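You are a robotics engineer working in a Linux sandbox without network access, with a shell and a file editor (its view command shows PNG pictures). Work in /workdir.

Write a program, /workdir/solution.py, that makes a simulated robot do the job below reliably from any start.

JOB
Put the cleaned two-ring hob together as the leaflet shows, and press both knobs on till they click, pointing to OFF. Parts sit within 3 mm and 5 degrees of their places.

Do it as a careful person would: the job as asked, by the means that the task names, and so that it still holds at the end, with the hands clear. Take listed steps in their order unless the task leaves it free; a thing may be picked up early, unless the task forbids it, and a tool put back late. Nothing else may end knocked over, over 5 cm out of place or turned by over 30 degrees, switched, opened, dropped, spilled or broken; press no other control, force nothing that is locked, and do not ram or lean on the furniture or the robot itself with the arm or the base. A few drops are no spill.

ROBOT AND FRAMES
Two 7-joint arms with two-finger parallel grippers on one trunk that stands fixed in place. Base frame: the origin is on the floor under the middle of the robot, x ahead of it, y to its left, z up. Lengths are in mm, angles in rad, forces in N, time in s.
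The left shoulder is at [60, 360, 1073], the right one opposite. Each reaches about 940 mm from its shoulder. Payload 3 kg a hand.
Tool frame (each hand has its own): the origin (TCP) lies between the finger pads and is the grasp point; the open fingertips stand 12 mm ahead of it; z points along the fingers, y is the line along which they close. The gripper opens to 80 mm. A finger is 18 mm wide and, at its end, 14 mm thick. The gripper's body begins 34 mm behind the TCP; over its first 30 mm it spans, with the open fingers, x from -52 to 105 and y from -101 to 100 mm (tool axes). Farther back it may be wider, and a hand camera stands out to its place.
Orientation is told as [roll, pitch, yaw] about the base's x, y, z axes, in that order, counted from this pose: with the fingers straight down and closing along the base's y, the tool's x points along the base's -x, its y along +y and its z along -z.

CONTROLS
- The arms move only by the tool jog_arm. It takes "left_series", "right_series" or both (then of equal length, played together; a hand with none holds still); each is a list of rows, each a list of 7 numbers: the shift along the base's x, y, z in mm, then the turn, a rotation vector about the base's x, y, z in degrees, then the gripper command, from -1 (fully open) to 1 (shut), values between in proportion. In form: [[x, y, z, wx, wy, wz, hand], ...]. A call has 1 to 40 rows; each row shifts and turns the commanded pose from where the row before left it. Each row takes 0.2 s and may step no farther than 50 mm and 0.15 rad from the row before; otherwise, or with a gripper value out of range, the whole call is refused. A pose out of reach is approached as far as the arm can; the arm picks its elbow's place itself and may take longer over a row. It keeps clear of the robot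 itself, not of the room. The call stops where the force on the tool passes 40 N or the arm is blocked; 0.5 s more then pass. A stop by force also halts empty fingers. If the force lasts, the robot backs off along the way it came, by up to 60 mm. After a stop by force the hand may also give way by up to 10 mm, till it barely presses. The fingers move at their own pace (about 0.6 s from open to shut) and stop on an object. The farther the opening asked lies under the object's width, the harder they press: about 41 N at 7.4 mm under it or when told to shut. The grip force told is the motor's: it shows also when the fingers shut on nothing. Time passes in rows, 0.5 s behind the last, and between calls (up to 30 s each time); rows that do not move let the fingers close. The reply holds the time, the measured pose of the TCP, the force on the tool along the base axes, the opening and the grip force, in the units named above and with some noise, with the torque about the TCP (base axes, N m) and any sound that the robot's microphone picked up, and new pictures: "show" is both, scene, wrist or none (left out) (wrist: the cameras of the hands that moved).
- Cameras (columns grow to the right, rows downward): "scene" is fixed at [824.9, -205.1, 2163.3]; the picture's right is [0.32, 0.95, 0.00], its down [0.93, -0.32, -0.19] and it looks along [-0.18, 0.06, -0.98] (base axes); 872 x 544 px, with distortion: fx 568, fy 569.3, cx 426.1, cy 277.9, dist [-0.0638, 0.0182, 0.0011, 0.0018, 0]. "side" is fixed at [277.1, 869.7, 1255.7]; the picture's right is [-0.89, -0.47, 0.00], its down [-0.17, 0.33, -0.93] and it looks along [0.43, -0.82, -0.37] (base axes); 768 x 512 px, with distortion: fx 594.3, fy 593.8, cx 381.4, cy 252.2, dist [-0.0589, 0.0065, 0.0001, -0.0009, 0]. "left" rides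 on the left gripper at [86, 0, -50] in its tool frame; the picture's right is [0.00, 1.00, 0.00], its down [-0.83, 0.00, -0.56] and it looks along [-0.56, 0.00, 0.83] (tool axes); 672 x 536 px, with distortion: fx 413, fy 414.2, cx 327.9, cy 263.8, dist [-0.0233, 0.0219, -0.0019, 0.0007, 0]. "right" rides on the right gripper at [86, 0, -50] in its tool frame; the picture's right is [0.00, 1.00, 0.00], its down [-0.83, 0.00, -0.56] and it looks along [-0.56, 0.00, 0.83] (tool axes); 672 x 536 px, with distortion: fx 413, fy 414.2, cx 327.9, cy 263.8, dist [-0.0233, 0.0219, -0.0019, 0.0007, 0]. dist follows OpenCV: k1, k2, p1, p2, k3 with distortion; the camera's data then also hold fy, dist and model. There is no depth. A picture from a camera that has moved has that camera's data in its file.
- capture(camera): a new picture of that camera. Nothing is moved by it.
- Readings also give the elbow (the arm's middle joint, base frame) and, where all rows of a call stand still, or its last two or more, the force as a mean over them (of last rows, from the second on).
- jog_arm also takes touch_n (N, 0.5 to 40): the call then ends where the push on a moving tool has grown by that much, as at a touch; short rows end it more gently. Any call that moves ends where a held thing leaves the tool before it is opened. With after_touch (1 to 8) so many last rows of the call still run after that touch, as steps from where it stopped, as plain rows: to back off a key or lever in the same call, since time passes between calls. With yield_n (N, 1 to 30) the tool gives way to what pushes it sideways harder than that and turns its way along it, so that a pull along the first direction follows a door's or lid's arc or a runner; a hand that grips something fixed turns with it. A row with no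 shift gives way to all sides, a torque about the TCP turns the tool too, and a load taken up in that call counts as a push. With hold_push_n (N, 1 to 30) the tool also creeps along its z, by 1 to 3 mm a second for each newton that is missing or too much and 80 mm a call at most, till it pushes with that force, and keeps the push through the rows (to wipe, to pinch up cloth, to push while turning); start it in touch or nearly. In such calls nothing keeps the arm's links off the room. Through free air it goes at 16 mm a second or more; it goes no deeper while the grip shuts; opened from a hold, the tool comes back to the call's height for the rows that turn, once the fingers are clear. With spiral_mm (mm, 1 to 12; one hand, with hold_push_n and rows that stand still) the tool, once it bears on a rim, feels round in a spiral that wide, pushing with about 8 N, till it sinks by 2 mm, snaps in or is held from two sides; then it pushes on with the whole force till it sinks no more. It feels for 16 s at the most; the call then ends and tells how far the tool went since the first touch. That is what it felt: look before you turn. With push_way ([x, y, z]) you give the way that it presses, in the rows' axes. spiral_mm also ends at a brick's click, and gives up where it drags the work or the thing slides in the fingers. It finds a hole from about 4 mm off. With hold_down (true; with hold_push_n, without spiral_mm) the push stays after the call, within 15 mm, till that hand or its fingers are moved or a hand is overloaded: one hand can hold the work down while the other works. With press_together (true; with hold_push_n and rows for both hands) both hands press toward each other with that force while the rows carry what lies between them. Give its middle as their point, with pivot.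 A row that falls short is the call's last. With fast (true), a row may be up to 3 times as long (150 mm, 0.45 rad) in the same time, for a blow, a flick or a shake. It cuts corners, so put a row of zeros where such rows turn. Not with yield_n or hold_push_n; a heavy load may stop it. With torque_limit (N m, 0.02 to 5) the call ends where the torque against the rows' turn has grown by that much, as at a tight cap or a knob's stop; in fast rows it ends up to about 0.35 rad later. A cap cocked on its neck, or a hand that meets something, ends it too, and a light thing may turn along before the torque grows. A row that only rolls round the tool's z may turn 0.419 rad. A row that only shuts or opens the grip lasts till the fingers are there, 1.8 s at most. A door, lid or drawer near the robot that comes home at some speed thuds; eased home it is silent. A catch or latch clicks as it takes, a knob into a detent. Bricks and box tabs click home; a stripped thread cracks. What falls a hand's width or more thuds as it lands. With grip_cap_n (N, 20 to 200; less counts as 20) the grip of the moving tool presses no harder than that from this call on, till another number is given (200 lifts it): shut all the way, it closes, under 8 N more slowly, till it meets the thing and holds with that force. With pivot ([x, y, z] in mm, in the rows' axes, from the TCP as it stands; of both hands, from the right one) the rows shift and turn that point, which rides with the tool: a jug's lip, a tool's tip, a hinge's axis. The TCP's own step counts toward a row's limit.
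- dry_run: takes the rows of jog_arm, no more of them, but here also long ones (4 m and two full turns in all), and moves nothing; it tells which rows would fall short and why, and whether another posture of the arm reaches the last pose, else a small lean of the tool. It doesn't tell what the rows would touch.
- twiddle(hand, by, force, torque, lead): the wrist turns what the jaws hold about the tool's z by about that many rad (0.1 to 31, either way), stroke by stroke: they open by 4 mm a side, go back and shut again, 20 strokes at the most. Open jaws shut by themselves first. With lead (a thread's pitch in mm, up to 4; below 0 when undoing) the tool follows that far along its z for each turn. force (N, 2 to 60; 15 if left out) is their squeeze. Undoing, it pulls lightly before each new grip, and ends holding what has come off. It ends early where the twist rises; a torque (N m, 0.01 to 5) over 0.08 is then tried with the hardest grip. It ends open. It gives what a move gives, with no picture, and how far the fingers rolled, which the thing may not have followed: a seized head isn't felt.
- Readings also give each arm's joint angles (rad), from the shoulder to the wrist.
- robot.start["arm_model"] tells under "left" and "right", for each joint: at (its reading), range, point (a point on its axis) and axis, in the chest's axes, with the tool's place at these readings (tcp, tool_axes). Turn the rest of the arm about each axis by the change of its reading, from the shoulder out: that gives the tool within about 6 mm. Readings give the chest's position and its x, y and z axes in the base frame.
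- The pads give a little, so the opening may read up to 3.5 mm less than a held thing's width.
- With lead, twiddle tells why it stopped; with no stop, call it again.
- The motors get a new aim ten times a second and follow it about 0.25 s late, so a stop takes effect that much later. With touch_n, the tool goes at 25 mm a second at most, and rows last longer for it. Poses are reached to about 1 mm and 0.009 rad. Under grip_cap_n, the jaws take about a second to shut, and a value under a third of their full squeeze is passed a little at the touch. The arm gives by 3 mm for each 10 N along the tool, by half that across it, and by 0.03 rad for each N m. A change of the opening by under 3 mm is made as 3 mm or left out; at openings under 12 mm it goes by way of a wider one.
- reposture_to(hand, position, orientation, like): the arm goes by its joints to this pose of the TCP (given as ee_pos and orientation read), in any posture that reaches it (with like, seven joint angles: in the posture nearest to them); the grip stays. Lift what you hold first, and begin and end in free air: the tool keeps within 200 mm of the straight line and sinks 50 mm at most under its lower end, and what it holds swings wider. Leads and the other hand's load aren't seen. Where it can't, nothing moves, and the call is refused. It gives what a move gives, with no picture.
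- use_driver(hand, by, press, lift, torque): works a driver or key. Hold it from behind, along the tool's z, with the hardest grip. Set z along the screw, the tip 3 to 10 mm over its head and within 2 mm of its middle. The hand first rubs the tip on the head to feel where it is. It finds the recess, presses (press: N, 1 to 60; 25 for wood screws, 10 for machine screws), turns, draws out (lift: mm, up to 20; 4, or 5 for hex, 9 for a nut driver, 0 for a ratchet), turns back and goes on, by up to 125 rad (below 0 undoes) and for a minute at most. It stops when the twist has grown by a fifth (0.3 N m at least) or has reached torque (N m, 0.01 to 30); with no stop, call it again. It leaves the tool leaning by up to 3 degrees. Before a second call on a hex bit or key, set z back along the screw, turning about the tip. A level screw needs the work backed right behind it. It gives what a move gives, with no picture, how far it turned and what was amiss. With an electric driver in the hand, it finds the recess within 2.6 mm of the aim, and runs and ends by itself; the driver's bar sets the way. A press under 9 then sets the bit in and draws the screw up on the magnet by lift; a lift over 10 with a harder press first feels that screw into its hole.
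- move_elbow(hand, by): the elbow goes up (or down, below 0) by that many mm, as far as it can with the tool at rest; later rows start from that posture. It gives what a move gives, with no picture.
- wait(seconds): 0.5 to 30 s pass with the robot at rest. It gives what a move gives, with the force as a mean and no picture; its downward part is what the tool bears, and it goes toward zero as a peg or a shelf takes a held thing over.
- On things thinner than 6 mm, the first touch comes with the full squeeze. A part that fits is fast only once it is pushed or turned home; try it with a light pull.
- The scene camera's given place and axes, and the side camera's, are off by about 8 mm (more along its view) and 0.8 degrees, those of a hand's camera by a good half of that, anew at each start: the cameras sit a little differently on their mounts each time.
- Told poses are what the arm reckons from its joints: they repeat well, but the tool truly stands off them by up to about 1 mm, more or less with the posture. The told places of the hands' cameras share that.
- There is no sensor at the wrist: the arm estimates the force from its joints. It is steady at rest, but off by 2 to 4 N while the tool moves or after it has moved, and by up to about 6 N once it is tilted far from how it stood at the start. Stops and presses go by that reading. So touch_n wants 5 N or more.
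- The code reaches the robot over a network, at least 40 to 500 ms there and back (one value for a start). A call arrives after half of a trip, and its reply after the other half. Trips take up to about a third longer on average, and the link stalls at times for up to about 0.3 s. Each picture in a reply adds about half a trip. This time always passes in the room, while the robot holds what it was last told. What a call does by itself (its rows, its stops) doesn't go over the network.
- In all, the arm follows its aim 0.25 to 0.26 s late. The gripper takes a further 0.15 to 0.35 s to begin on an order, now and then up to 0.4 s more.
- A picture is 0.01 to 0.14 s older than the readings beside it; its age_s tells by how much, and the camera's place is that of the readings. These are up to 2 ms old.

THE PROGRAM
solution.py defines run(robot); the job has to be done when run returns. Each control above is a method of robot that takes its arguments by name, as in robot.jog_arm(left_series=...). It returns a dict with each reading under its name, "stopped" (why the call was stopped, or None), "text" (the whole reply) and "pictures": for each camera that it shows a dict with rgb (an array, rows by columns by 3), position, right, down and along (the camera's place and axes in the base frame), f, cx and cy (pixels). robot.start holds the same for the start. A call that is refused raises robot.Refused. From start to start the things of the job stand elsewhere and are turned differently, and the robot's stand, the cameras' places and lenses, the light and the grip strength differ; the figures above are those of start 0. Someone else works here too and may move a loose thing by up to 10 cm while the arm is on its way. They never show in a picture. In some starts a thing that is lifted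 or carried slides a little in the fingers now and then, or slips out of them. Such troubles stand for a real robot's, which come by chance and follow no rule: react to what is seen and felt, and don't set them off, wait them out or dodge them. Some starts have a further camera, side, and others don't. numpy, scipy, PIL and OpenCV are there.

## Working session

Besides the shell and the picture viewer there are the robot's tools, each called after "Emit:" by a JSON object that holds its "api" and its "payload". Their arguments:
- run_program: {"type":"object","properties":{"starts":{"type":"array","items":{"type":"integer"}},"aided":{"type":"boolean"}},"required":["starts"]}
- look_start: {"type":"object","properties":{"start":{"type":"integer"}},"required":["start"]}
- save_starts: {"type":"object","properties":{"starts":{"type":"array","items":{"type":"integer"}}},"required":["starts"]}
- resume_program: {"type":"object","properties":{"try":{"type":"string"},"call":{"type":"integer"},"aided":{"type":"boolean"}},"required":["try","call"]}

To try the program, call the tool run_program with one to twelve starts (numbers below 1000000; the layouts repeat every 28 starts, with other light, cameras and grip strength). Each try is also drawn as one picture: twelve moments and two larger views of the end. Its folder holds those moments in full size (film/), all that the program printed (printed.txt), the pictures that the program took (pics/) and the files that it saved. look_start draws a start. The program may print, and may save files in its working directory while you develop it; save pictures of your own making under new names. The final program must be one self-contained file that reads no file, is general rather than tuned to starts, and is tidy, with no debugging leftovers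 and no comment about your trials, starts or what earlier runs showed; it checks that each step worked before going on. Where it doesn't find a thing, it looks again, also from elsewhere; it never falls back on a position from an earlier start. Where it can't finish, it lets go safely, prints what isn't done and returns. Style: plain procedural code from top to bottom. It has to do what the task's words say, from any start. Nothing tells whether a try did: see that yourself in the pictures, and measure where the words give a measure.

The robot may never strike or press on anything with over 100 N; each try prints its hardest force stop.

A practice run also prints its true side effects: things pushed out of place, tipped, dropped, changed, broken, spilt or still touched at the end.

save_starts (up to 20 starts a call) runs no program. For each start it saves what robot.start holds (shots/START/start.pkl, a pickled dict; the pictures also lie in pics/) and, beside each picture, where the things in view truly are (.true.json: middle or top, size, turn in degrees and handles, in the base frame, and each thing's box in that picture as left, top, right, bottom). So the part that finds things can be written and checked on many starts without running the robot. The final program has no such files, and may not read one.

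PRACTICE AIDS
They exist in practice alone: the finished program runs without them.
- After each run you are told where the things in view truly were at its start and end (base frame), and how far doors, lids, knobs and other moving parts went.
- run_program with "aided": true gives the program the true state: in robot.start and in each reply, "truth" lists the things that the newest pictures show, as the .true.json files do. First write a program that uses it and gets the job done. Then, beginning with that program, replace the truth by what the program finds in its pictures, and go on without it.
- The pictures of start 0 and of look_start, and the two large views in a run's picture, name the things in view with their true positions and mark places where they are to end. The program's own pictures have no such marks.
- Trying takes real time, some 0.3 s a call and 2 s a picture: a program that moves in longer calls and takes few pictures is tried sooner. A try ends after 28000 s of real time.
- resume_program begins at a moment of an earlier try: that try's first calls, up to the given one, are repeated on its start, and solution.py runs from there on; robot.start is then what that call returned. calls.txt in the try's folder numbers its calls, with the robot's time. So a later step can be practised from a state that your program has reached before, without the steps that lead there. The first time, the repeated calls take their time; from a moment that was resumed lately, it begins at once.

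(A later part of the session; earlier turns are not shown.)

View /tmp/a.png

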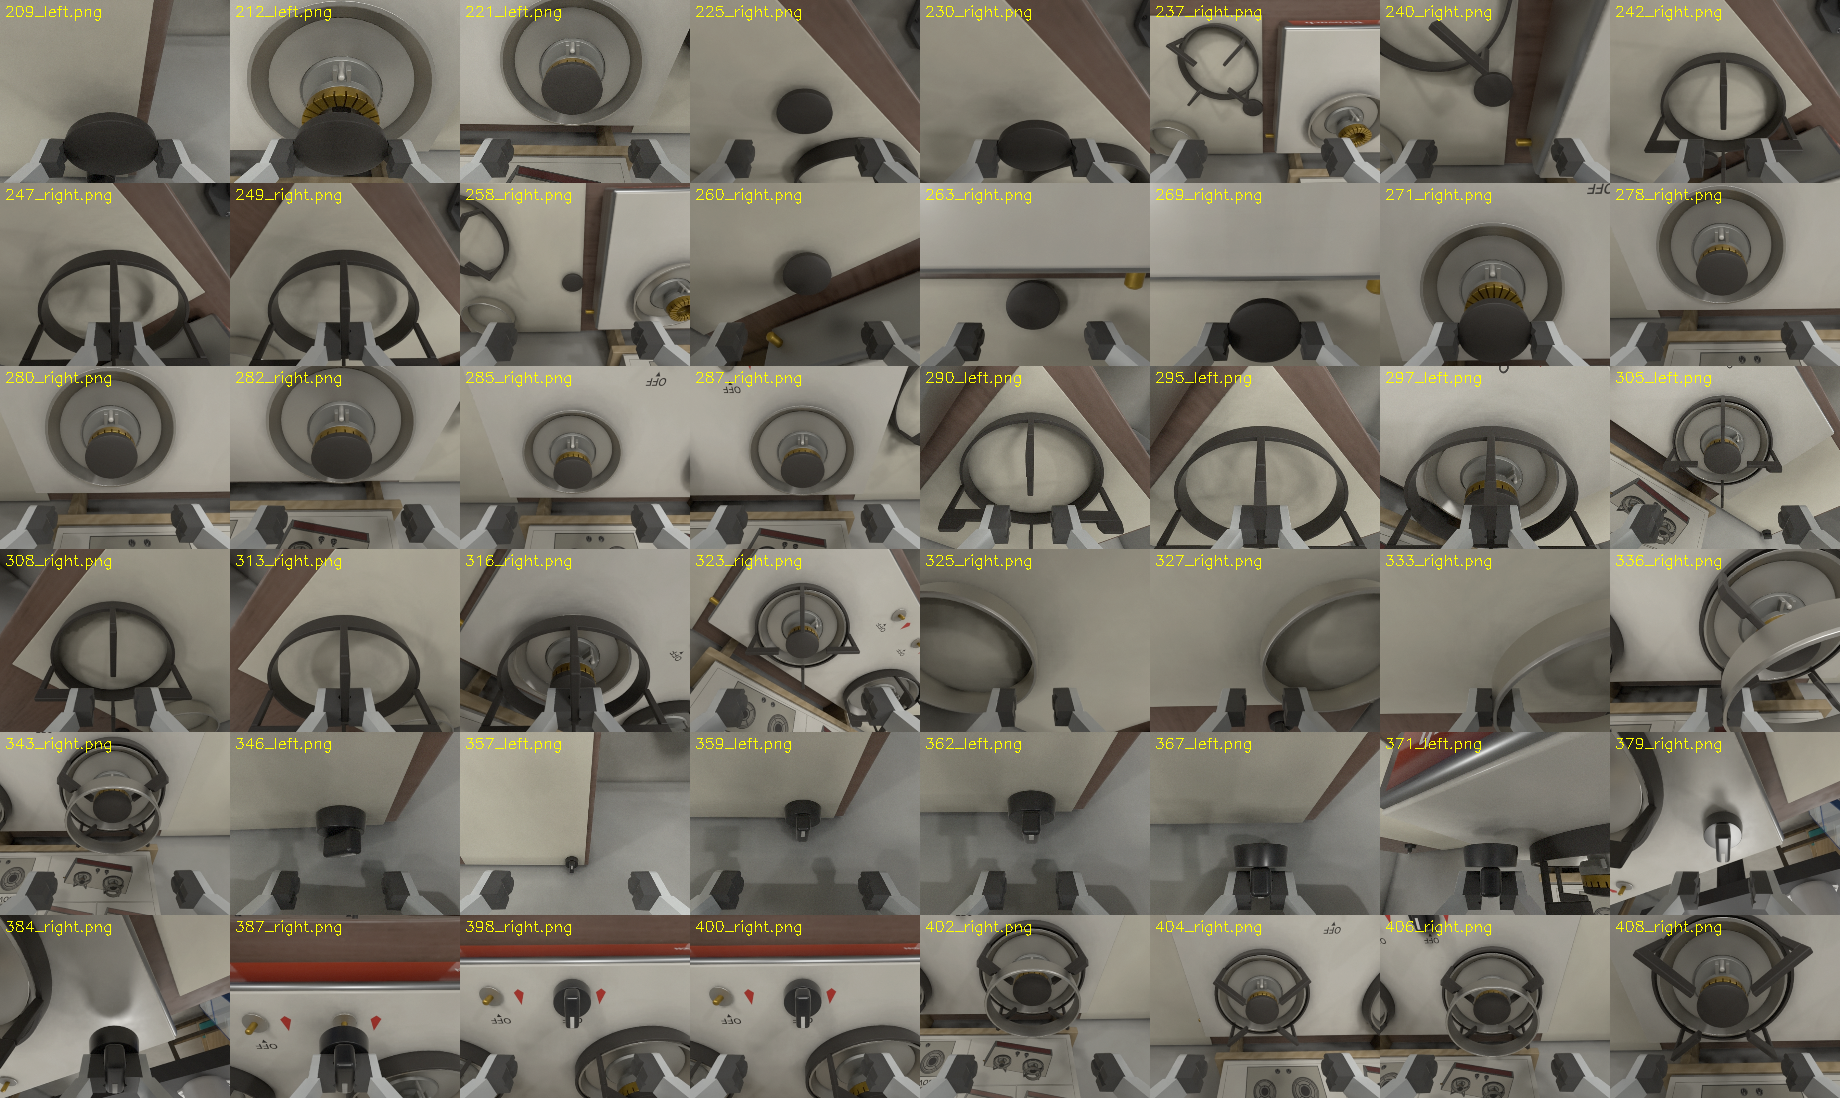

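```bash
cd /workdir && cat src/a_shapes.py src/c_find.py
```

```text
"""Put the two-ring hob together as its leaflet shows.

Each hand finds the hob and calibrates its camera on it and on its own fingers.
The parts are found by matching their edges. Each is looked at before it is
gripped, measured in the hand, lowered until it bears, and checked in its place.
Lengths are in mm and angles in degrees; poses are 4 x 4 matrices. A hand's frame
lies at its TCP, with the fingers along -z, closing along y, and the camera toward -x.
"""
from contextlib import suppress
from itertools import product
from types import SimpleNamespace

import cv2
import numpy as np
from numpy.linalg import inv, norm
from scipy.ndimage import maximum_filter1d
from scipy.optimize import linear_sum_assignment
from scipy.spatial.transform import Rotation

X, Y, Z = np.eye(3)
RANDOM = np.random.default_rng(0)


# ---------------------------------------------------------------- poses

def frame(shift=(0, 0, 0), turn=(0, 0, 0)):
    """The pose, or array of poses, with this shift and rotation vector."""
    shift, turn = np.broadcast_arrays(np.asarray(shift, float), np.asarray(turn, float))
    pose = np.zeros(shift.shape[:-1] + (4, 4))
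    rotation = Rotation.from_rotvec(np.radians(turn).reshape(-1, 3))
    pose[..., :3, :3] = rotation.as_matrix().reshape(shift.shape + (3,))
    pose[..., :3, 3] = shift
    pose[..., 3, 3] = 1
    return pose


def turned(axis, angles):
    return frame(turn=np.multiply.outer(angles, axis))


def raised(pose, by):
    return frame(by * Z) @ pose


def place_points(pose, points):
    return points @ np.swapaxes(pose[..., :3, :3], -1, -2) + pose[..., None, :3, 3]


def turn_of(pose):
    return np.degrees(Rotation.from_matrix(pose[:3, :3]).as_rotvec())


def tilt_of(pose):
    return np.degrees(np.arccos(np.clip(pose[..., 2, 2], -1, 1)))


def yaw_of(pose):
    return np.degrees(np.arctan2(pose[..., 1, 0] - pose[..., 0, 1], pose[..., 0, 0] + pose[..., 1, 1]))


def wrap(angle, period=360):
    return (angle + period / 2) % period - period / 2


def grid(*axes):
    return np.stack(np.meshgrid(*axes, indexing="ij"), -1).reshape(-1, len(axes))


# ---------------------------------------------------------------- shapes
# A shape stands on z = 0 and is drawn as it is to sit on the hob, x pointing to the back.

def circle(radius, height, count):
    angle = (np.arange(count) + 0.5) * 2 * np.pi / count
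    cos, sin = np.cos(angle), np.sin(angle)
    return np.c_[radius * cos, radius * sin, np.full(count, height), -sin, cos, 0 * angle]


def line(start, end, count):
    start, way = np.array(start, float), np.subtract(end, start)
    along = (np.arange(count)[:, None] + 0.5) / count
    return np.c_[start + along * way, np.tile(way / norm(way), (count, 1))]


def loop(corners, spacing):
    sides = zip(corners, list(corners[1:]) + [corners[0]])
    return np.vstack([line(a, b, int(np.ceil(norm(np.subtract(b, a)) / spacing))) for a, b in sides])


def move_edges(pose, edges):
    return np.c_[place_points(pose, edges[:, :3]), edges[:, 3:] @ pose[:3, :3].T]


def make_shape(profile, rims, blocks=(), lines=(), paint=(), marks=(), period=0):
    """A turned body (profile: r, z) with blocks (low corner, high corner, angle about z).

    Rims and lines are the edges that a camera sees. Paint lists spots of a known colour all
    round it, marks those that turn with it; a spot just under the surface does not count at a
    glancing angle. The shape looks the same after a turn by period (0: any).
    """
    section = np.zeros((400, 400), np.uint8)
    cv2.fillPoly(section, [np.round(np.array(profile) * 4).astype(np.int32)], 1)
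    section = cv2.erode(section, np.ones((3, 3), np.uint8)) > 0
    section[-1] = section[:, -1] = section[0] = False
    outline = loop([(r, 0, z) for r, z in profile], 1.5)
    cloud = [circle(r, z, int(4 * r) + 4)[:, :3] for r, z in outline[:, [0, 2]]]
    for low, high, angle in blocks:
        axes = [np.linspace(a, b, int((b - a) / 2) + 2) for a, b in zip(low, high)]
        cloud.append(place_points(turned(Z, angle), grid(*axes)))
    cloud = np.vstack(cloud)
    rims = np.vstack([circle(r, z, int(np.clip(1.6 * r, 20, 90))) for r, z in rims])
    lines = np.vstack([np.zeros((0, 6)), *lines])
    return {"section": section, "blocks": blocks, "cloud": cloud, "period": period,
            "round": (rims, dict(paint)), "turning": (lines, dict(marks)),
            "all": (np.vstack([rims, lines]), {**dict(paint), **dict(marks)}),
            "radius": max(r for r, _ in profile), "middle": frame(cloud[:, 2].max() / 2 * Z)}


def spots(radius, height, count=12):
    return circle(radius, height, count)[:, :3]


def pan_shape(r):
    hole = 0.49 * r + 0.6
    rims = [(r - 6.9, 0), (r + 0.8, 17.2), (r - 2.1, 17.4), (r - 10.2, 2.4), (hole, 1)]
    return make_shape([(hole, 0)] + rims, rims, paint={"metal": spots(r - 20, 2.4)})


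def head_shape(r):
    stem, dot = r / 3 - 0.6, r / 3 - 1.9
    profile = [(0, 0), (stem, 0), (stem, 12), (r - 4, 12), (r, 17.5), (r, 26), (r - 4.2, 26),
               (r - 4.9, 18.2), (0, 18.2)]
    blocks, lines = [], []
    for a, b in ((3.55, 6.45), (-6.45, -3.55)):
        blocks.append(((-r - 10, a, 13), (-r + 2, b, 21), 0))
        for y in (a, b):
            lines += [line((-r - 10, y, 21), (-r - 1, y, 21), 6), line((-r - 10, y, 13), (-r - 10, y, 21), 4),
                      line((-r - 10, y, 13), (-r - 1, y, 13), 3)]
        lines.append(line((-r - 10, a, 13), (-r - 10, b, 13), 2))
    rims = [(r - 0.1, 25.9), (r - 4.2, 25.9), (r - 4.9, 18.2), (dot, 18.3), (r - 0.3, 17.5), (r - 4, 12), (stem, 0)]
    paint = {"black": spots(dot / 2, 18.2, 4), "metal": spots(r - 2.4, 26)}
    return make_shape(profile, rims, blocks, lines, paint, period=360)


def ring_shape(r):
    rims = [(r + 0.2, 8.3), (r + 0.3, 18.4), (r - 9.65, 18.4), (r - 10.5, 0), (r - 5.4, 1)]
    brass = np.vstack([spots(r - 5, 17.7, 17), spots(r - 0.5, 10.5, 23), spots(r - 8, 1.1, 17)])
    return make_shape([(r - 5.4, 8.3)] + rims, rims, paint={"brass": brass})


def cap_shape(r):
    profile = [(0, 0), (r - 12, 0), (r - 12, 6), (r, 6), (r, 11.8), (0, 14)]
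    faces = np.vstack([spots(0.25 * r, 12.9, 6), spots(0.7 * r, 11.9), spots(0.25 * r, 0.3, 6), spots(r - 4, 6.3)])
    shape = make_shape(profile, [(r + 0.1, 11.8), (r, 5.8), (r - 12.5, 0)], paint={"black": faces})
    return dict(shape, spigot=r - 12)


def support_shape(r, lugs):
    tip = 0.66 * r - 19.5
    blocks, lines = [], []
    for angle in (45, 135, 225, 315):
        turn = turned(Z, angle)
        blocks += [((r - 5, -2.5, 18), (r + 1, 2.5, 54), angle), ((tip, -2.5, 54), (r + 1, 2.5, 66), angle)]
        if lugs:
            blocks.append(((65.5, -2.5, 66), (r + 1, 2.5, 76), angle))
        for y in (-2.5, 2.5):
            lines += [move_edges(turn, edge) for edge in (
                line((tip, y, 66), (64 if lugs else r, y, 66), 6), line((tip, y, 54), (r - 6, y, 54), 6),
                line((r + 1, y, 22), (r + 1, y, 64), 4), line((r - 5, y, 22), (r - 5, y, 52), 3))]
    profile = [(r - 2.9, 0.4), (r, 0.4), (r + 0.1, 19.7), (r - 2.9, 19.9)]
    return make_shape(profile, profile, blocks, lines, {"black": spots(r - 1.5, 20, 14)}, period=90)


def wok_shape():
    profile = [(60.3, 0), (63.4, 1.2), (63.5, 22.3), (60.2, 23.3)]
    return dict(make_shape(profile, profile), same_both_ways_up=True)


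def knob_shape():
    lines = [loop([(1.7, -1.65, 28.7), (14.4, -1.65, 28.7), (14.4, 1.65, 28.7), (1.7, 1.65, 28.7)], 1.3),
             loop([(-15.3, -5.5, 27.5), (15.3, -5.5, 27.5), (15.3, 5.5, 27.5), (-15.3, 5.5, 27.5)], 4)]
    marks = {"grey": line((4, 0, 28.7), (12, 0, 28.7), 4)[:, :3]}
    rims = [(18.8, 0), (16.7, 12.4)]
    blocks = [((-15.6, -5.8, 12), (15.6, 5.8, 27.7), 0), ((1.7, -1.65, 27), (14.4, 1.65, 28.7), 0)]
    return make_shape([(0, 0)] + rims + [(0, 12.4)], rims, blocks, lines, {"black": spots(17.2, 6, 16)}, marks, 360)


def base_shape(r):
    bore = r / 3 - 1
    rims = [(r, 2.7), (r - 2.25, 6), (bore + 3.1, 17.4), (bore, 17.4)]
    profile = [(0, 0), (r, 0)] + rims[:2] + [(bore + 3.1, 6)] + rims[2:] + [(bore, 6), (0, 6)]
    igniter = ((2.7 - r, -2.3, 5), (7.3 - r, 2.3, 32), 0)
    return make_shape(profile, rims, [igniter])


def spindle_shape():
    return make_shape([(0, 0), (10.8, 0), (10.8, 2), (3.3, 2), (3.3, 14), (0, 14)], [(10.8, 2)])


def finger_shape(gap):
    """The edges and colours of both fingers, in the hand's frame."""
    edges, black, grey = [], [], []
    for side in (1, -1):
        def at(x, out, z):
            return x, side * (gap / 2 + out), z
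        edges += [line(at(-6.7, 1.5, -11.4), at(-6.7, 8, -11.4), 6), line(at(-8.9, 9.35, -9), at(-8.9, 9.35, 5), 8),
                  line(at(9, 1, 5.2), at(9, 7, 5.2), 6), line(at(-8.5, 7.95, 5.8), at(8.5, 7.95, 5.8), 8)]
        black += [at(-8.9, 7, z) for z in (-6, -2, 2)]
        grey += [at(-8.9, 11, z) for z in (-6, -2, 2)]
    return {"all": (np.vstack(edges), {"black": np.array(black), "grey": np.array(grey)})}


SHAPES = {
    "large drip pan": pan_shape(81), "small drip pan": pan_shape(69),
    "large burner head": head_shape(30), "small burner head": head_shape(24),
    "large flame ring": ring_shape(29.6), "small flame ring": ring_shape(23.6),
    "large burner cap": cap_shape(29.8), "small burner cap": cap_shape(23.8),
    "large pan support": support_shape(87, True), "small pan support": support_shape(75, False),
    "wok ring": wok_shape(), "left knob": knob_shape(), "right knob": knob_shape(),
}

# The hob's frame lies on its top, in line with the burners and midway between its sides.
LARGE, SMALL = np.array([0, 130, 0]), np.array([0, -135, 0])
SPINDLES = {"left": np.array([-127.9, 39.1, 0]), "right": np.array([-127.9, -39.1, 0])}
FIXTURES = [(base_shape(40), frame(LARGE)), (base_shape(34), frame(SMALL))] + [
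    (spindle_shape(), frame(spot)) for spot in SPINDLES.values()]
COUNTER, WALL, SIDE_WALL, WALL_TOP = -78, 221, -915, 2000  # z, x, y, z
SHELF = (-535, 518)  # y and z of the wall shelf's lower edge


def find_mount(view, mount):
    """The hand camera's pose in the tool's frame, corrected by where it sees the fingers."""
    fingers, tool = finger_shape(view["gap"]), view["tool"]
    guesses = [tool @ frame(shift) for shift in grid(*[(-5, 5)] * 3)]
    _, seen = max((fit(view, fingers, guess, (3, 3, 3, 0.01, 0.01, 0.01), tool, 300) for guess in guesses),
                  key=lambda match: match[0])
    return inv(seen) @ tool @ mount


def hob_quality(view, hob):
    return np.mean([quality(view, shape, hob @ pose) for shape, pose in FIXTURES])


def find_hob(view):
    """The quality and pose of the hob, from its two burner bases."""
    guesses = frame(grid(np.arange(480, 950, 48), np.arange(-600, 600, 48), [900]))
    large, small = ([fit(view, shape, pose, (4, 4, 20, 0.01, 0.01, 0.01), tries=200)[1][:3, 3]
                     for _, pose in scan(view, shape, guesses, 4)] for shape, _ in FIXTURES[:2])
    eye, span, best = inv(view["eye"])[:3, 3], norm(LARGE - SMALL), (0, None)
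    for a in large:
        for b in small:
            a, b = ((spot - eye) / (eye - spot)[2] for spot in (a, b))
            depth = span / max(norm(a - b), 1e-6)
            if abs(eye[2] - depth - 900) > 60:
                continue
            hob = frame(eye + a * depth, Z * np.degrees(np.arctan2(b[0] - a[0], a[1] - b[1]))) @ frame(-LARGE)

            def hob_for(values, hob=hob):
                return hob @ frame(5 * values[:3], 2 * values[3] * Z)
            values = refine([(view, shape) for shape, _ in FIXTURES],
                            lambda v: [view["eye"] @ hob_for(v) @ pose for _, pose in FIXTURES], np.zeros(4), (8, 5, 3))
            best = max(best, (hob_quality(view, hob_for(values)), hob_for(values)), key=lambda match: match[0])
    return best


def calibrate(views, finger_views, mount, hob):
    """The camera's mount and the hob's pose that explain close views of the hob and the fingers."""
    def unpack(values):
        return mount @ frame(3 * values[:3], 0.5 * values[3:6]), hob @ frame(5 * values[6:9], values[9] * Z)

    def poses_for(values):
        camera, place = unpack(values)
        return ([inv(view["tool"] @ camera) @ place @ pose for view in views for _, pose in FIXTURES]
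                + [inv(camera)] * len(finger_views))
    sightings = ([(view, shape) for view in views for shape, _ in FIXTURES]
                 + [(view, finger_shape(view["gap"])) for view in finger_views])
    return unpack(refine(sightings, poses_for, np.zeros(10), (8, 8, 6, 4, 3, 2, 2)))


def floor_at(hob, spots):
    """The height of the hob's top, the counter or the room's floor under these spots."""
    x, y, _ = place_points(inv(hob), spots).T
    top = np.where((abs(x + 28) < 135) & (abs(y) < 260), 0, COUNTER + 1.5)
    return np.where((x > -215) & (y < 640), hob[2, 3] + top, 0)


def laid_down(shape, poses, hob):
    """The poses, raised or lowered until the shape rests on the hob's top or the counter."""
    poses = poses.copy()
    poses[:, 2, 3] = floor_at(hob, poses[:, :3, 3]) - (poses[:, 2, :3] @ shape["cloud"][::7].T).min(1)
    return poses


def tipped(shape, spots, tilts):
    """Poses of a shape with its middle on these spots, tipped toward all sides by each of the tilts."""
    turns = np.vstack([turned(Z, np.linspace(0, 360, 1 + int(15 * np.sin(np.radians(tilt))), endpoint=False))
                       @ turned(X, tilt) for tilt in tilts])
    return (frame(spots)[:, None] @ turns @ inv(shape["middle"])).reshape(-1, 4, 4)


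def likely_tilts(shape):
    """How a part may lie, the likeliest tilts first; only a small part stays on its side."""
    if "same_both_ways_up" in shape:
        return [(0,), (18, 36), (54, 90)]
    return [(0,), (18, 36), (180,), (56, 77, 98, 120, 141, 162) if shape["radius"] < 40 else (54, 144, 162)]


def turn_evidence(view, shape, pose, shifts=np.eye(4)):
    """How much speaks for (above 0) or against the way in which a shape is turned about its axis."""
    lines, marks = in_sight(shape, view["eye"] @ pose, "turning")
    score = likeness(view, lines, marks, view["eye"] @ shifts @ pose, 1.8).max()
    return (score - 0.35) * len(lines) / max(len(shape["turning"][0]), 1)


def best_match(view, shape, matches):
    return max(matches, key=lambda match: match[0] + 0.5 * turn_evidence(view, shape, match[1]))


def fit_turned(view, shape, guess, spread):
    """Like fit, for a shape of which it is not known how it is turned about its axis."""
    spin = spread[3] if 45 < tilt_of(guess) < 135 else 0.01
    score, pose = fit(view, dict(shape, all=shape["round"]), guess, (*spread[:5], spin), tries=200)
    if not shape["period"]:
        return score, pose
    steps, turns = (-1, 0, 1), np.arange(0, shape["period"], 4)
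    shifts = frame(grid(steps, steps, [0]))
    evidence = np.array([turn_evidence(view, shape, pose @ turn, shifts) for turn in turned(Z, turns)])
    peaks = np.flatnonzero(evidence == maximum_filter1d(evidence, 7, mode="wrap"))
    likely = turns[peaks[np.argsort(-evidence[peaks])[:3]]]
    return best_match(view, shape, [fit(view, shape, pose @ turn, (1, 1, 1, 3, 3, 3), tries=150)
                                    for turn in turned(Z, likely)])


def search(view, shape, guesses, count, height_doubt):
    """The best few matches for a shape that lies about as in one of the guesses.

    The scan may take a rim for a higher or lower one, so its best finds are also tried nearer and farther.
    """
    lean, starts = 300 / (shape["radius"] + 30), [pose for _, pose in scan(view, shape, guesses, count)]
    for pose in starts[:2]:
        ray = (inv(view["eye"]) - pose)[:3, 3]
        starts += [frame(height * (ray / ray[2] - Z)) @ pose for height in (-11, 11)]
    matches = [fit_turned(view, shape, pose, (2.5, 2.5, height_doubt, lean, lean, 5)) for pose in starts]
    return sorted(((score * credit(view, pose), pose) for score, pose in matches), key=lambda match: -match[0])


def with_side_told(view, shape, pose):
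    """The pose of a cap, whose rim looks the same either way up; upside down, its spigot shows as a dark step."""
    over = frame(17.6 * Z, 180 * X)
    pose = pose @ over if inv(view["eye"] @ pose)[2, 3] < 0 else pose
    camera = inv(view["eye"] @ pose)[:3, 3]
    angles = np.arctan2(camera[1], camera[0]) + np.linspace(-0.5, 0.5, 40)
    radii = shape["spigot"] + np.arange(-3, 4.1, 0.5)
    arcs = radii[:, None, None] * np.c_[np.cos(angles), np.sin(angles), 0 * angles] + 17.6 * Z
    light = view["layers"][..., 0][pixel_index(view, place_points(view["eye"] @ pose, arcs))]
    return pose @ over if np.median(light[:-4] - light[4:], axis=1).max() > 0.03 else pose


def fit_lying(view, shape, guess):
    """The quality and pose of a part that is thought to lie at guess."""
    tip = 150 / (shape["radius"] + 30)
    spread = (3, 3, 1.5, tip, tip, 6 if shape["period"] else 0.01)
    matches = [fit(view, shape, guess, spread)]
    if shape["period"] == 360:
        matches.append(fit_turned(view, shape, matches[0][1], (1.5, 1.5, 1.5, 3, 3, 6)))
    if shape["radius"] < 40:
        upside_down = matches[0][1] @ shape["middle"] @ turned(X, 180) @ inv(shape["middle"])
        score, pose = fit_turned(view, shape, upside_down, (2, 2, 4, 3, 3, 6))
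        matches.append((score - 0.06, pose))
    if max(score for score, _ in matches) < 0.62:
        middles = (guess @ shape["middle"])[:3, 3] + np.outer((0, 8), Z)
        matches += search(view, shape, tipped(shape, middles, sum(likely_tilts(shape), ())), 8, 4)
        _, pose = best_match(view, shape, matches)
        ray = (inv(view["eye"]) - pose)[:3, 3]
        along_ray = [fit(view, shape, frame(part * ray) @ pose, spread) for part in (-0.09, -0.045, 0.045, 0.09)]
        matches += [(score * credit(view, pose), pose) for score, pose in along_ray]
    score, pose = best_match(view, shape, matches)
    return score, with_side_told(view, shape, pose) if "spigot" in shape else pose


def fit_held(view, shape, holds, spin):
    """The quality and pose of a part in the hand, which is likely to sit as in one of holds still."""
    tool, size, matches = view["tool"], 30 / (shape["radius"] + 30), []
    edges, paint = shape["all"]
    pixels = project(view, place_points(view["eye"] @ tool @ inv(holds[0]), edges[:, :3]))
    shape = dict(shape, all=(edges[(abs(pixels - view["centre"]) < view["centre"]).all(1)], paint))
    near, far = (1.5, 0.7, 2, 4 * size, 6 * size, spin), (4, 2, 4, 6, 8, 2 * spin)
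    for slide, pitch, spread in ((0, 0, near), (4, 0, near), (4, 0, far), (4, 20, far), (4, -20, far)):
        if spread is far and max(matches, key=lambda match: match[0])[0] > 0.5:
            break
        for hold in holds:
            score, pose = fit(view, shape, tool @ frame(-slide * Z, pitch * Y) @ inv(hold), spread, tool)
            change = inv(tool) @ pose @ hold
            matches.append((score - 0.01 * norm(change[:3, 3]) - 0.01 * norm(turn_of(change)), pose))
    return max(matches, key=lambda match: match[0])
```

```bash
cd /workdir && cat src/b_vision.py; sed -n 1,215p src/d_plan.py
```

```text
# ---------------------------------------------------------------- seeing

DIRECTIONS = 12
RAY_STEPS = np.r_[np.arange(1, 10, 0.8), np.arange(10, 110, 2)][:, None]


def make_view(picture, tool, mount, gap):
    """A picture without distortion, with its edges and colours worked out."""
    lens = np.array([[picture["f"], 0, picture["cx"]], [0, picture["fy"], picture["cy"]], [0, 0, 1]])
    height, width = picture["rgb"].shape[:2]
    maps = cv2.initUndistortRectifyMap(lens, np.array(picture["dist"], float), None, lens,
                                       (width, height), cv2.CV_32FC1)
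    rgb = cv2.remap(picture["rgb"].astype(np.float32), *maps, cv2.INTER_CUBIC, borderMode=cv2.BORDER_REPLICATE)
    rgb = np.sqrt(np.maximum(cv2.GaussianBlur(rgb, (0, 0), 0.8), 0) / 255 + 0.004)
    light = rgb.mean(2)
    rgb *= 0.75 / rgb[light >= np.percentile(light, 90)].mean(0)
    red, green, blue = cv2.split(cv2.GaussianBlur(rgb, (0, 0), 1.1))
    light, redness, yellowness = rgb.mean(2), red - green, green - blue
    layers = np.dstack([light, 2 * redness, yellowness])

    dx, dy = cv2.Sobel(layers, -1, 1, 0) / 8, cv2.Sobel(layers, -1, 0, 1) / 8
    even, odd = (dx * dx - dy * dy).sum(2), 2 * (dx * dy).sum(2)
    strength, angle = np.sqrt(np.hypot(even, odd)), np.arctan2(odd, even) / 2
    grain = max(np.median(strength), 0.0012)
    slopes = [(np.minimum(strength / grain, 300) * 100 * f(angle)).astype(np.int16) for f in (np.cos, np.sin)]
    edges = cv2.Canny(*slopes, 220, 400, L2gradient=True) > 0
    distance = np.stack([
        cv2.distanceTransform((~edges | (abs(wrap(np.degrees(angle) - 90 - way, 180)) > 19)).astype(np.uint8),
                              cv2.DIST_L2, 3) for way in np.arange(DIRECTIONS) * 180 / DIRECTIONS])

    def above(value, level, softness):
        return np.clip(0.5 + (value - level) / softness, 0, 1)
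    brass = above(yellowness / light, 0.2, 0.15)
    neutral = (1 - brass) * (1 - above(redness / light, 0.09, 0.08))
    paint = {"brass": brass, "black": np.maximum(neutral * (1 - above(light, 0.5, 0.2)), 1 - above(light, 0.24, 0.08)),
             "grey": neutral * above(light, 0.42, 0.15), "metal": neutral * above(light, 0.34, 0.15)}
    view = {"focal": np.diag(lens)[:2], "centre": lens[:2, 2], "layers": layers, "grain": grain,
            "distance": distance, "paint": paint, "tool": tool, "gap": gap, "eye": inv(tool @ mount)}
    view["clear"] = np.pad(np.ones((height - 8, width - 8), np.uint8), 4)
    return view


def hide_fingers(view):
    """Leave out the parts of a view that the fingers cover."""
    for side in (1, -1):
        for section in ([(0, -12.3), (12, -12.3), (0, 6), (16, 6)], [(7, 5), (16, 5), (16, 30), (28, 30)]):
            corners = [(x, side * (view["gap"] / 2 + out), z) for x in (-9.5, 9.5) for out, z in section]
            pixels = project(view, place_points(view["eye"] @ view["tool"], np.array(corners)))
            cv2.fillConvexPoly(view["clear"], cv2.convexHull(np.round(pixels).astype(np.int32)), 0)
    return view


def hide_edges(view, shape, pose):
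    """Leave out the edges of a known thing, so that they are not taken for those of another."""
    edges = move_edges(view["eye"] @ pose, in_sight(shape, view["eye"] @ pose)[0])
    edges = edges[edges[:, 2] > 30]
    ends = np.stack([project(view, edges[:, :3] + way * edges[:, 3:]) for way in (-3, 3)], 1)
    cv2.polylines(view["clear"], list(np.round(ends).astype(np.int32)), False, 0, 4)


def project(view, points):
    return points[..., :2] / np.maximum(points[..., 2:], 1) * view["focal"] + view["centre"]


def pixel_index(view, points):
    height, width = view["clear"].shape
    pixels = np.rint(project(view, points))
    return pixels[..., 1].clip(0, height - 1).astype(int), pixels[..., 0].clip(0, width - 1).astype(int)


def unhidden(shape, seen_as, points):
    """Which of a shape's points its own body leaves in sight; seen_as is its pose in the camera."""
    if "section" not in shape:
        return np.ones(len(points), bool)
    rays = inv(seen_as)[:3, 3] - points
    trail = points[:, None] + RAY_STEPS * (rays / norm(rays, axis=1, keepdims=True))[:, None]
    cell = np.rint(4 * np.stack([trail[..., 2], np.hypot(trail[..., 0], trail[..., 1])])).clip(0, 399)
    inside = shape["section"][tuple(cell.astype(int))]
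    for low, high, angle in shape["blocks"]:
        local = trail @ turned(Z, angle)[:3, :3]
        inside |= ((local > np.add(low, 0.3)) & (local < np.subtract(high, 0.3))).all(-1)
    return ~inside.any(1)


def in_sight(shape, seen_as, features="all"):
    """The edges and the coloured spots of a shape that show at this pose in the camera."""
    edges, paint = shape[features]
    return (edges[unhidden(shape, seen_as, edges[:, :3])],
            {colour: points[unhidden(shape, seen_as, points)] for colour, points in paint.items()})


def likeness(view, edges, paint, seen_as, slack):
    """How well edges and coloured spots agree with the picture at each of these poses in the camera (0 to 1)."""
    points = place_points(seen_as, edges[:, :3])
    ways = edges[:, 3:] @ np.swapaxes(seen_as[..., :3, :3], -1, -2)
    flat = ways[..., :2] * points[..., 2:] - points[..., :2] * ways[..., 2:]
    direction = np.rint(np.arctan2(flat[..., 1], flat[..., 0]) * DIRECTIONS / np.pi).astype(int) % DIRECTIONS
    row, column = pixel_index(view, points)
    slack = np.maximum(slack, 0.4 * view["focal"][0] / np.maximum(points[..., 2], 40))
    match = 1 / (1 + (view["distance"][direction, row, column] / slack) ** 2)
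    clear = view["clear"][row, column]
    count = clear.sum(-1)
    score = (match * clear).sum(-1) / (count + 0.25 * (len(edges) - count) + 1e-9)
    for colour, points in paint.items():
        index = pixel_index(view, place_points(seen_as, points))
        clear = view["clear"][index]
        score *= 0.4 + 0.6 * ((view["paint"][colour][index] * clear).sum(-1) + 0.5) / (clear.sum(-1) + 0.5)
    return score


def quality(view, shape, pose):
    seen_as = view["eye"] @ pose
    return float(likeness(view, *in_sight(shape, seen_as), seen_as, 1.8))


def nearest_edges(view, pixels, normals, reach):
    """The distance along each normal to the most likely edge, and that edge's weight."""
    offsets = np.arange(-reach - 1, reach + 1.1, 0.5)
    strip = 0
    for aside in (-1.5, 0, 1.5):
        where = (pixels + aside * normals[:, ::-1] * (1, -1))[:, None] + normals[:, None] * offsets[:, None]
        strip = strip + cv2.remap(view["layers"], where.astype(np.float32), None, cv2.INTER_CUBIC,
                                  borderMode=cv2.BORDER_REPLICATE) / 3
    slope = norm(strip[:, 2:] - strip[:, :-2], axis=2)
    before, here, after, offsets = slope[:, :-2], slope[:, 1:-1], slope[:, 2:], offsets[2:-2]
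    merit = np.sqrt(here) * np.exp(-1.4 * (offsets / reach) ** 2) * (here >= np.maximum(before, after))
    best = np.arange(len(pixels)), merit.argmax(1)
    fine = 0.25 * (before - after)[best] / ((before - 2 * here + after)[best] - 1e-9)
    weight = np.clip((here[best] - 1.5 * view["grain"]) / 0.02, 0, 1) * (merit[best] > 0)
    return offsets[best[1]] + fine.clip(-0.25, 0.25), weight


def refine(sightings, poses_for, unknowns, reaches):
    """Fit unknowns, each expected within -1 to 1, so that the shapes' edges fall on those seen.

    sightings lists (view, shape); poses_for(unknowns) gives each one's pose in its camera.
    """
    for reach in reaches:
        found = []
        for (view, shape), seen_as in zip(sightings, poses_for(unknowns)):
            edges, _ = in_sight(shape, seen_as)
            edges = edges[view["clear"][pixel_index(view, place_points(seen_as, edges[:, :3]))] > 0]
            pixels = project(view, place_points(seen_as, edges[:, :3]))
            ways = project(view, place_points(seen_as, edges[:, :3] + 0.1 * edges[:, 3:])) - pixels
            normals = ways[:, ::-1] * (1, -1) / (norm(ways, axis=1, keepdims=True) + 1e-9)
            offset, weight = nearest_edges(view, pixels, normals, reach) if len(edges) else np.zeros((2, 0))
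            found.append((view, edges[:, :3], pixels + normals * offset[:, None], normals, weight))

        def misses(values):
            return np.concatenate([((project(view, place_points(seen_as, points)) - target) * normals).sum(1)
                                   for (view, points, target, normals, _), seen_as in zip(found, poses_for(values))])
        weight = np.concatenate([item[4] for item in found])
        miss = misses(unknowns)
        slopes = np.stack([(misses(unknowns + step) - miss) / 0.01 for step in 0.01 * np.eye(len(unknowns))], 1)
        change = np.zeros(len(unknowns))
        for _ in range(4):
            trust = slopes.T * weight / (1 + ((miss + slopes @ change) / max(0.6, reach / 4)) ** 2)
            change = -np.linalg.solve(trust @ slopes + np.eye(len(unknowns)), trust @ miss + unknowns)
        unknowns = unknowns + change
    return unknowns


def fit(view, shape, guess, spread, pivot=None, tries=500):
    """The quality and pose of the best match near a guess.

    spread tells how far the guess may be off: shifts and turns in the frame pivot.
    """
    pivot = frame((guess @ shape["middle"])[:3, 3]) if pivot is None else pivot
    spread, rest = np.array(spread, float), inv(pivot) @ guess

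    def pose_for(values):
        return pivot @ frame(values[..., :3] * spread[:3], values[..., 3:] * spread[3:]) @ rest
    blur = spread[:3].max() * view["focal"][0] / norm((view["eye"] @ guess)[:3, 3])
    best = np.zeros((1, 6))
    for scale in (1, 0.55, 0.3, 0.16, 0.08):
        edges, paint = in_sight(shape, view["eye"] @ pose_for(best[0]))
        values = np.vstack([best, best[RANDOM.integers(len(best), size=tries)]
                            + scale * RANDOM.normal(size=(tries, 6))])
        score = likeness(view, edges, paint, view["eye"] @ pose_for(values), max(1.5, 0.3 * scale * blur))
        best = values[np.argsort(0.004 * (values ** 2).sum(1) - score)[:int(4 + 24 * scale)]]
    values = refine([(view, shape)], lambda v: [view["eye"] @ pose_for(v)], best[0], (3.5, 2.5, 2))
    return quality(view, shape, pose_for(values)), pose_for(values)


def credit(view, pose):
    """How far a match can be trusted: seen edge-on, circles are mere lines, which fit anywhere."""
    seen_as = view["eye"] @ pose
    return min(1, 0.55 + 1.6 * abs(seen_as[:3, 2] @ seen_as[:3, 3]) / norm(seen_as[:3, 3]))


def scan(view, shape, guesses, count):
    """The best few matches of a shape's round edges; each guess stands for a square of 48 mm."""
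    steps = np.arange(-22.5, 24, 3)
    shifts = frame(grid(steps, steps, [0]))
    middles = (view["eye"] @ guesses @ shape["middle"])[:, :3, 3]
    in_picture = (abs(project(view, middles) - view["centre"]) < view["centre"] + 30).all(1)
    matches, best = [], []
    for guess, depth in zip(guesses[in_picture], middles[in_picture, 2]):
        rims, paint = in_sight(shape, view["eye"] @ guess, "round")
        score = likeness(view, rims[::1 + len(rims) // 70], paint, view["eye"] @ shifts @ guess,
                         max(3, 1.6 * view["focal"][0] / depth))
        matches.append((score.max() * credit(view, guess), shifts[score.argmax()] @ guess))
    for score, pose in sorted(matches, key=lambda match: -match[0]):
        if len(best) < count and all(norm((pose - other)[:3, 2:] * (25, 1)) > 12 for _, other in best):
            best.append((score, pose))
    return best


# ---------------------------------------------------------------- planning

SIDE = {"left": 1, "right": -1}
UPPER_ARM, FOREARM = 327, 393
MAP_CORNER, MAP_CELLS, CELL = np.array([300, -1300]), (400, 1200), 2
PITCHES = (0, 8, -8, 15, -15, 21, -21, 27, -27, 33, -30, -33, -36, -39, -45)
ROLLS = {0: 0, 7: 3, -7: 3, 14: 7, -14: 7}
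REGRIP, STEEPEST = 6, 34
NEARBY = np.vstack([spots(radius, 0, 6) for radius in (30, 60, 100)])


def make_grips(poses, width, rolls, use="seat", cost=0):
    """Ways to hold a part: the hand's poses in the part's frame, with the pads flat on it.

    At the pick the hand may come rolled by one of rolls; closing then turns the part to the pads.
    The use of a grip is to seat the part, to set it down on a better spot, or to hand it over.
    """
    poses = poses.reshape(-1, 4, 4)
    return {"poses": poses, "width": width, "opening": min(80, width + 22), "rolls": rolls, "use": use,
            "cost": cost + 0.15 * abs(np.degrees(np.arcsin(poses[:, 2, 0])))}


def grips_across(width, tips, yaws, pitches=PITCHES, base=np.eye(4), **options):
    """Grips over the origin of base, with the fingertips ending at the height tips above it."""
    pitches = np.array(pitches)
    leaning = frame(tips * Z, np.outer(pitches, Y)) @ frame(12 * Z - np.outer(5 * np.tan(np.radians(pitches)), X))
    return make_grips(base @ turned(Z, np.array(yaws))[:, None] @ leaning, width, ROLLS, **options)


def grips_when_fallen(width, low, high, yaws):
    """Grips on a round wall from low to high, for a part that lies on its side or upside down."""
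    steep = frame((low + high) / 2 * Z, np.outer((45, -45, 57, -57, 69, -69, 81, -81), Y)) @ frame(6 * Z)
    return [make_grips(turned(Z, np.array(yaws))[:, None] @ steep, width, ROLLS, "set down", 5),
            grips_across(width, 2, yaws, base=frame(high * Z, 180 * X), use="hand over")]


def grips_on_wall(width, radius, height, slope=0, rolls=ROLLS, use="seat"):
    """Grips on a wall that leans outward by slope, for the camera on either side."""
    all_round, leaning = turned(Z, np.arange(0, 360, 15))[:, None], turned(Y, np.array(PITCHES[:7]))
    return [make_grips(all_round @ frame((0, side * radius, height), -side * slope * X) @ leaning, width,
                       {side * roll: cost for roll, cost in rolls.items()}, use) for side in (1, -1)]


def grips_on_arms(radius):
    return [make_grips(turned(Z, np.arange(45, 360, 90))[:, None] @ frame((-radius, 0, 63), yaw * Z)
                       @ turned(Y, np.array(PITCHES[:5])), 5, {0: 0, 7: 4, -7: 4}, cost=yaw / 60) for yaw in (0, 180)]


def make_steps():
    """The leaflet's steps in order: each part's seat on the hob, its way in, its grips, and what later hides it."""
    all_round, fork_in_view = np.arange(0, 360, 15), np.arange(-40, 41, 10)
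    steps = {}

    def add(name, seat, way_in, grips, hidden_by=None):
        narrow = [dict(kind, opening=max(kind["width"] + 9, 15), cost=kind["cost"] + 3) for kind in grips]
        steps[name] = {"seat": frame(seat), "way in": way_in, "grips": grips + narrow, "hidden by": hidden_by}
    burners = (("large", LARGE, 30, 81), ("small", SMALL, 24, 69))
    for size, axis, _, pan in burners:
        add(f"{size} drip pan", axis, 33, grips_on_wall(2, pan + 0.2, 18.5, 25, {0: 0, 6: 0.5, 12: 1, 18: 3, 25: 6}),
            f"{size} pan support")
    for size, axis, r, _ in burners:
        add(f"{size} burner head", axis + 6 * Z, 14, [
            grips_across(2 * r, 13, fork_in_view), grips_across(2 * r, 13, fork_in_view + 180, use="set down", cost=1),
            grips_across(2 * r, 13, (-50, 50, -130, 130), use="set down", cost=3),
            grips_across(2 * r + 10, 12, (-90, 90), base=frame(-5 * X), use="set down", cost=4),
            grips_across(2 * r / 3 - 1, 2, all_round, base=frame(11 * Z, 180 * X), use="hand over", cost=1),
            *grips_when_fallen(2 * r, 17.5, 26, (-45, 45, -135, 135))], f"{size} flame ring")
    for size, axis, r, _ in burners:
        add(f"{size} flame ring", axis + 24 * Z, 9, [
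            grips_across(2 * r - 1, 8.7, all_round), *grips_when_fallen(2 * r - 1, 8.3, 18.4, all_round)],
            f"{size} burner cap")
    for size, axis, r, _ in burners:
        add(f"{size} burner cap", axis + 37 * Z, 7, [
            grips_across(2 * r, 6.2, all_round), *grips_when_fallen(2 * r, 5, 13.5, all_round)])
    for size, axis, r, pan in burners:
        add(f"{size} pan support", axis, 20, [
            *grips_on_arms(r + 17), *grips_on_wall(3, pan + 4.6, 4, 180, use="hand over")])
    add("wok ring", LARGE + 66 * Z, 11, grips_on_wall(3, 61.8, 19))
    for side, spindle in SPINDLES.items():
        add(f"{side} knob", spindle + 2 * Z, 13, [
            grips_across(12, 14, [0, 180], [0]), grips_across(12, 16, [0, 180], use="set down"),
            grips_across(35, 6.5, all_round, use="set down", cost=2), *grips_when_fallen(36, 0, 11, all_round)])
    return steps


STEPS = make_steps()


def things(job, hand, without=None):
    """The shapes and poses of all that is known to stand on the hob and the counter."""
    return ([(shape, job.hobs[hand] @ pose) for shape, pose in FIXTURES]
            + [(SHAPES[name], pose) for name, pose in job.poses.items() if name != without])


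def ground_map(job, without=None):
    """Where the map's cells lie in the hob's frame, and the height of all that a part could lie on."""
    hob = job.hobs["right"]
    cells = grid(*(MAP_CORNER[i] + CELL * np.arange(MAP_CELLS[i]) for i in (0, 1)), [0])
    x, y, _ = place_points(inv(hob), cells).T.reshape(3, *MAP_CELLS)
    heights = np.where((abs(x + 28) < 137) & (abs(y) < 262), 0, COUNTER + 1.5)
    heights[(x > 40) & (abs(y + 270) < 15)] = -20
    heights = (heights + hob[2, 3]).astype(np.float32)
    for shape, pose in things(job, "right", without):
        points = place_points(pose, shape["cloud"])
        np.maximum.at(heights, map_index(points), points[:, 2])
    return x, y, heights


def widened(heights, cells):
    return cv2.dilate(heights, cv2.getStructuringElement(cv2.MORPH_ELLIPSE, (cells, cells)))


def height_maps(job, without=None):
    """The height of all that stands around, with the leaflet and the walls, widened by a little and by more."""
    x, y, heights = ground_map(job, without)
    leaflet = (x > 112) & (abs(y) < 220)
    heights[leaflet] = job.hobs["right"][2, 3] + 50 + 3.5 * (x[leaflet] - 112)
    return [np.where(np.maximum(x - WALL, SIDE_WALL - y) > -margin, WALL_TOP, widened(heights, cells))
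            for cells, margin in ((3, 1), (9, 2), (17, 8))]


def map_index(points):
    return tuple(np.rint((points[..., i] - MAP_CORNER[i]) / CELL).clip(0, MAP_CELLS[i] - 1).astype(int) for i in (0, 1))


def clearance(poses, points, heights):
    points = place_points(poses, points)
    return (points[..., 2] - heights[map_index(points)]).min(-1)


def finger_points(gap):
    section = ((0, -12), (5, -12), (10, -12), (14, -5), (0, -3), (16, 5), (21, 18), (27, 30))
    return np.array([(x, side * (gap / 2 + out), z) for side in (1, -1) for x in (-8, -3, 3, 8) for out, z in section])


BODY = np.vstack([grid((-18, -6, 6, 18), np.linspace(-99, 99, 15), [34]), grid((-28, 28), (-102, 0, 102), (60, 110)),
                  grid((-92, -80), (-13, 0, 13), [47]), grid((-111, -65, -45), (-13, 13), [68]),
                  grid((30, 41, 52), (-18, -6, 6, 18), [43]), grid([52], (-18, 18), [81]),
                  spots(48, 110, 8), spots(60, 240, 8)])


def bearing(hand, poses):
    """The direction from the shoulder to each pose."""
    return np.degrees(np.arctan2(poses[..., 1, 3] - 360 * SIDE[hand], poses[..., 0, 3] - 60))


def wrist_turn(hand, poses):
    """How far the last joint is from the middle of its range."""
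    return wrap(yaw_of(poses) - bearing(hand, poses) + 45 * SIDE[hand])


def shoulder_to_wrist(hand, poses):
    up = poses[..., :3, 2]
    to_flange = poses[..., :3, 3] + 207 * up - (60, 360 * SIDE[hand], 1073)
    outward = to_flange - (to_flange * up).sum(-1, keepdims=True) * up
    return to_flange - 88 * outward / norm(outward, axis=-1, keepdims=True)


def stretch(hand, poses):
    """The distance from the shoulder to the wrist; the arm is straight at 719."""
    return norm(shoulder_to_wrist(hand, poses), axis=-1)


def wrist_bend(hand, poses):
    """About how far the hand is bent down or aside from the forearm; in line with it, the wrist flips over."""
    x, y, z = np.moveaxis(shoulder_to_wrist(hand, poses), -1, 0)
    out, reach = np.hypot(x, y), np.sqrt(x * x + y * y + z * z)
    at_wrist = np.arccos(np.clip((reach ** 2 + FOREARM ** 2 - UPPER_ARM ** 2) / (2 * reach * FOREARM), -1, 1))
    slope = np.arctan2(z, out) - at_wrist - np.radians(12)
    up_x, up_y, up_z = np.moveaxis(poses[..., :3, 2], -1, 0)
    down = up_z * np.cos(slope) - (up_x * x + up_y * y) / out * np.sin(slope)
    aside = abs(up_y * x - up_x * y) / out - 0.35
    return np.degrees(np.hypot(down.clip(0), aside.clip(0)))


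def pose_cost(hand, poses, gap, maps, leeway=1):
    """How awkward each pose is for the hand; infinite where it is out of reach or in the way of something."""
    reach, twist, bend = stretch(hand, poses), abs(wrist_turn(hand, poses)), wrist_bend(hand, poses)
    cost = np.full(reach.shape, np.inf)
    open_to = (reach < 715) & (twist < 150) & (bend > 5) & (tilt_of(poses) < 48)
    poses, reach, twist, bend = poses[open_to], reach[open_to], twist[open_to], bend[open_to]
    fingers = [clearance(poses, finger_points(gap), heights) for heights in maps[:2]]
    body = [clearance(poses, BODY, heights) for heights in maps[1:]]
    cost[open_to] = (np.where((fingers[0] > -leeway) & (body[0] > 4 - leeway), 0, np.inf)
                     + 2 * (-1 - fingers[0]).clip(0) + 2 * (3 - body[0]).clip(0) + 0.05 * (430 - reach).clip(0)
                     + 0.2 * (3 - fingers[1]).clip(0, 15) + 0.2 * (12 - body[1]).clip(0, 20)
                     + 0.15 * (reach - 695).clip(0) + 0.1 * (twist - 120).clip(0) + 0.06 * tilt_of(poses)
                     + 0.4 * (20 - bend).clip(0) + 0.004 * abs(wrap(yaw_of(poses))))
    return cost


def shunned(job, poses):
    """A cost for the hand's poses that are like those in which something went wrong before."""
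    return sum(8 * (norm((poses - failed)[..., :2, :] * (40, 40, 40, 1), axis=(-1, -2)) < 25) for failed in job.failed)


def seats(job, hand, name):
    """The poses in which a part is in its place, as this hand knows the hob."""
    return job.hobs[hand] @ STEPS[name]["seat"] @ turned(Z, np.arange(0, 360, SHAPES[name]["period"] or 15))


def seating_cost(job, hand, name, grips, holds, maps, leeway=1):
    """The cost of each hold (the hand's pose in the part's frame) at each of the part's seats.

    A small part that the hand's camera sees edge-on cannot be measured well enough to seat it.
    """
    cost = pose_cost(hand, seats(job, hand, name) @ holds[:, None], release_gap(grips), maps, leeway)
    edge_on = (holds[:, 2, :1] > 0.33) & (SHAPES[name]["radius"] < 40)
    return np.where(edge_on | (grips["use"] != "seat"), np.inf, cost)


def release_gap(grips):
    return float(np.clip(grips["width"] + 11, 13, 80))
```

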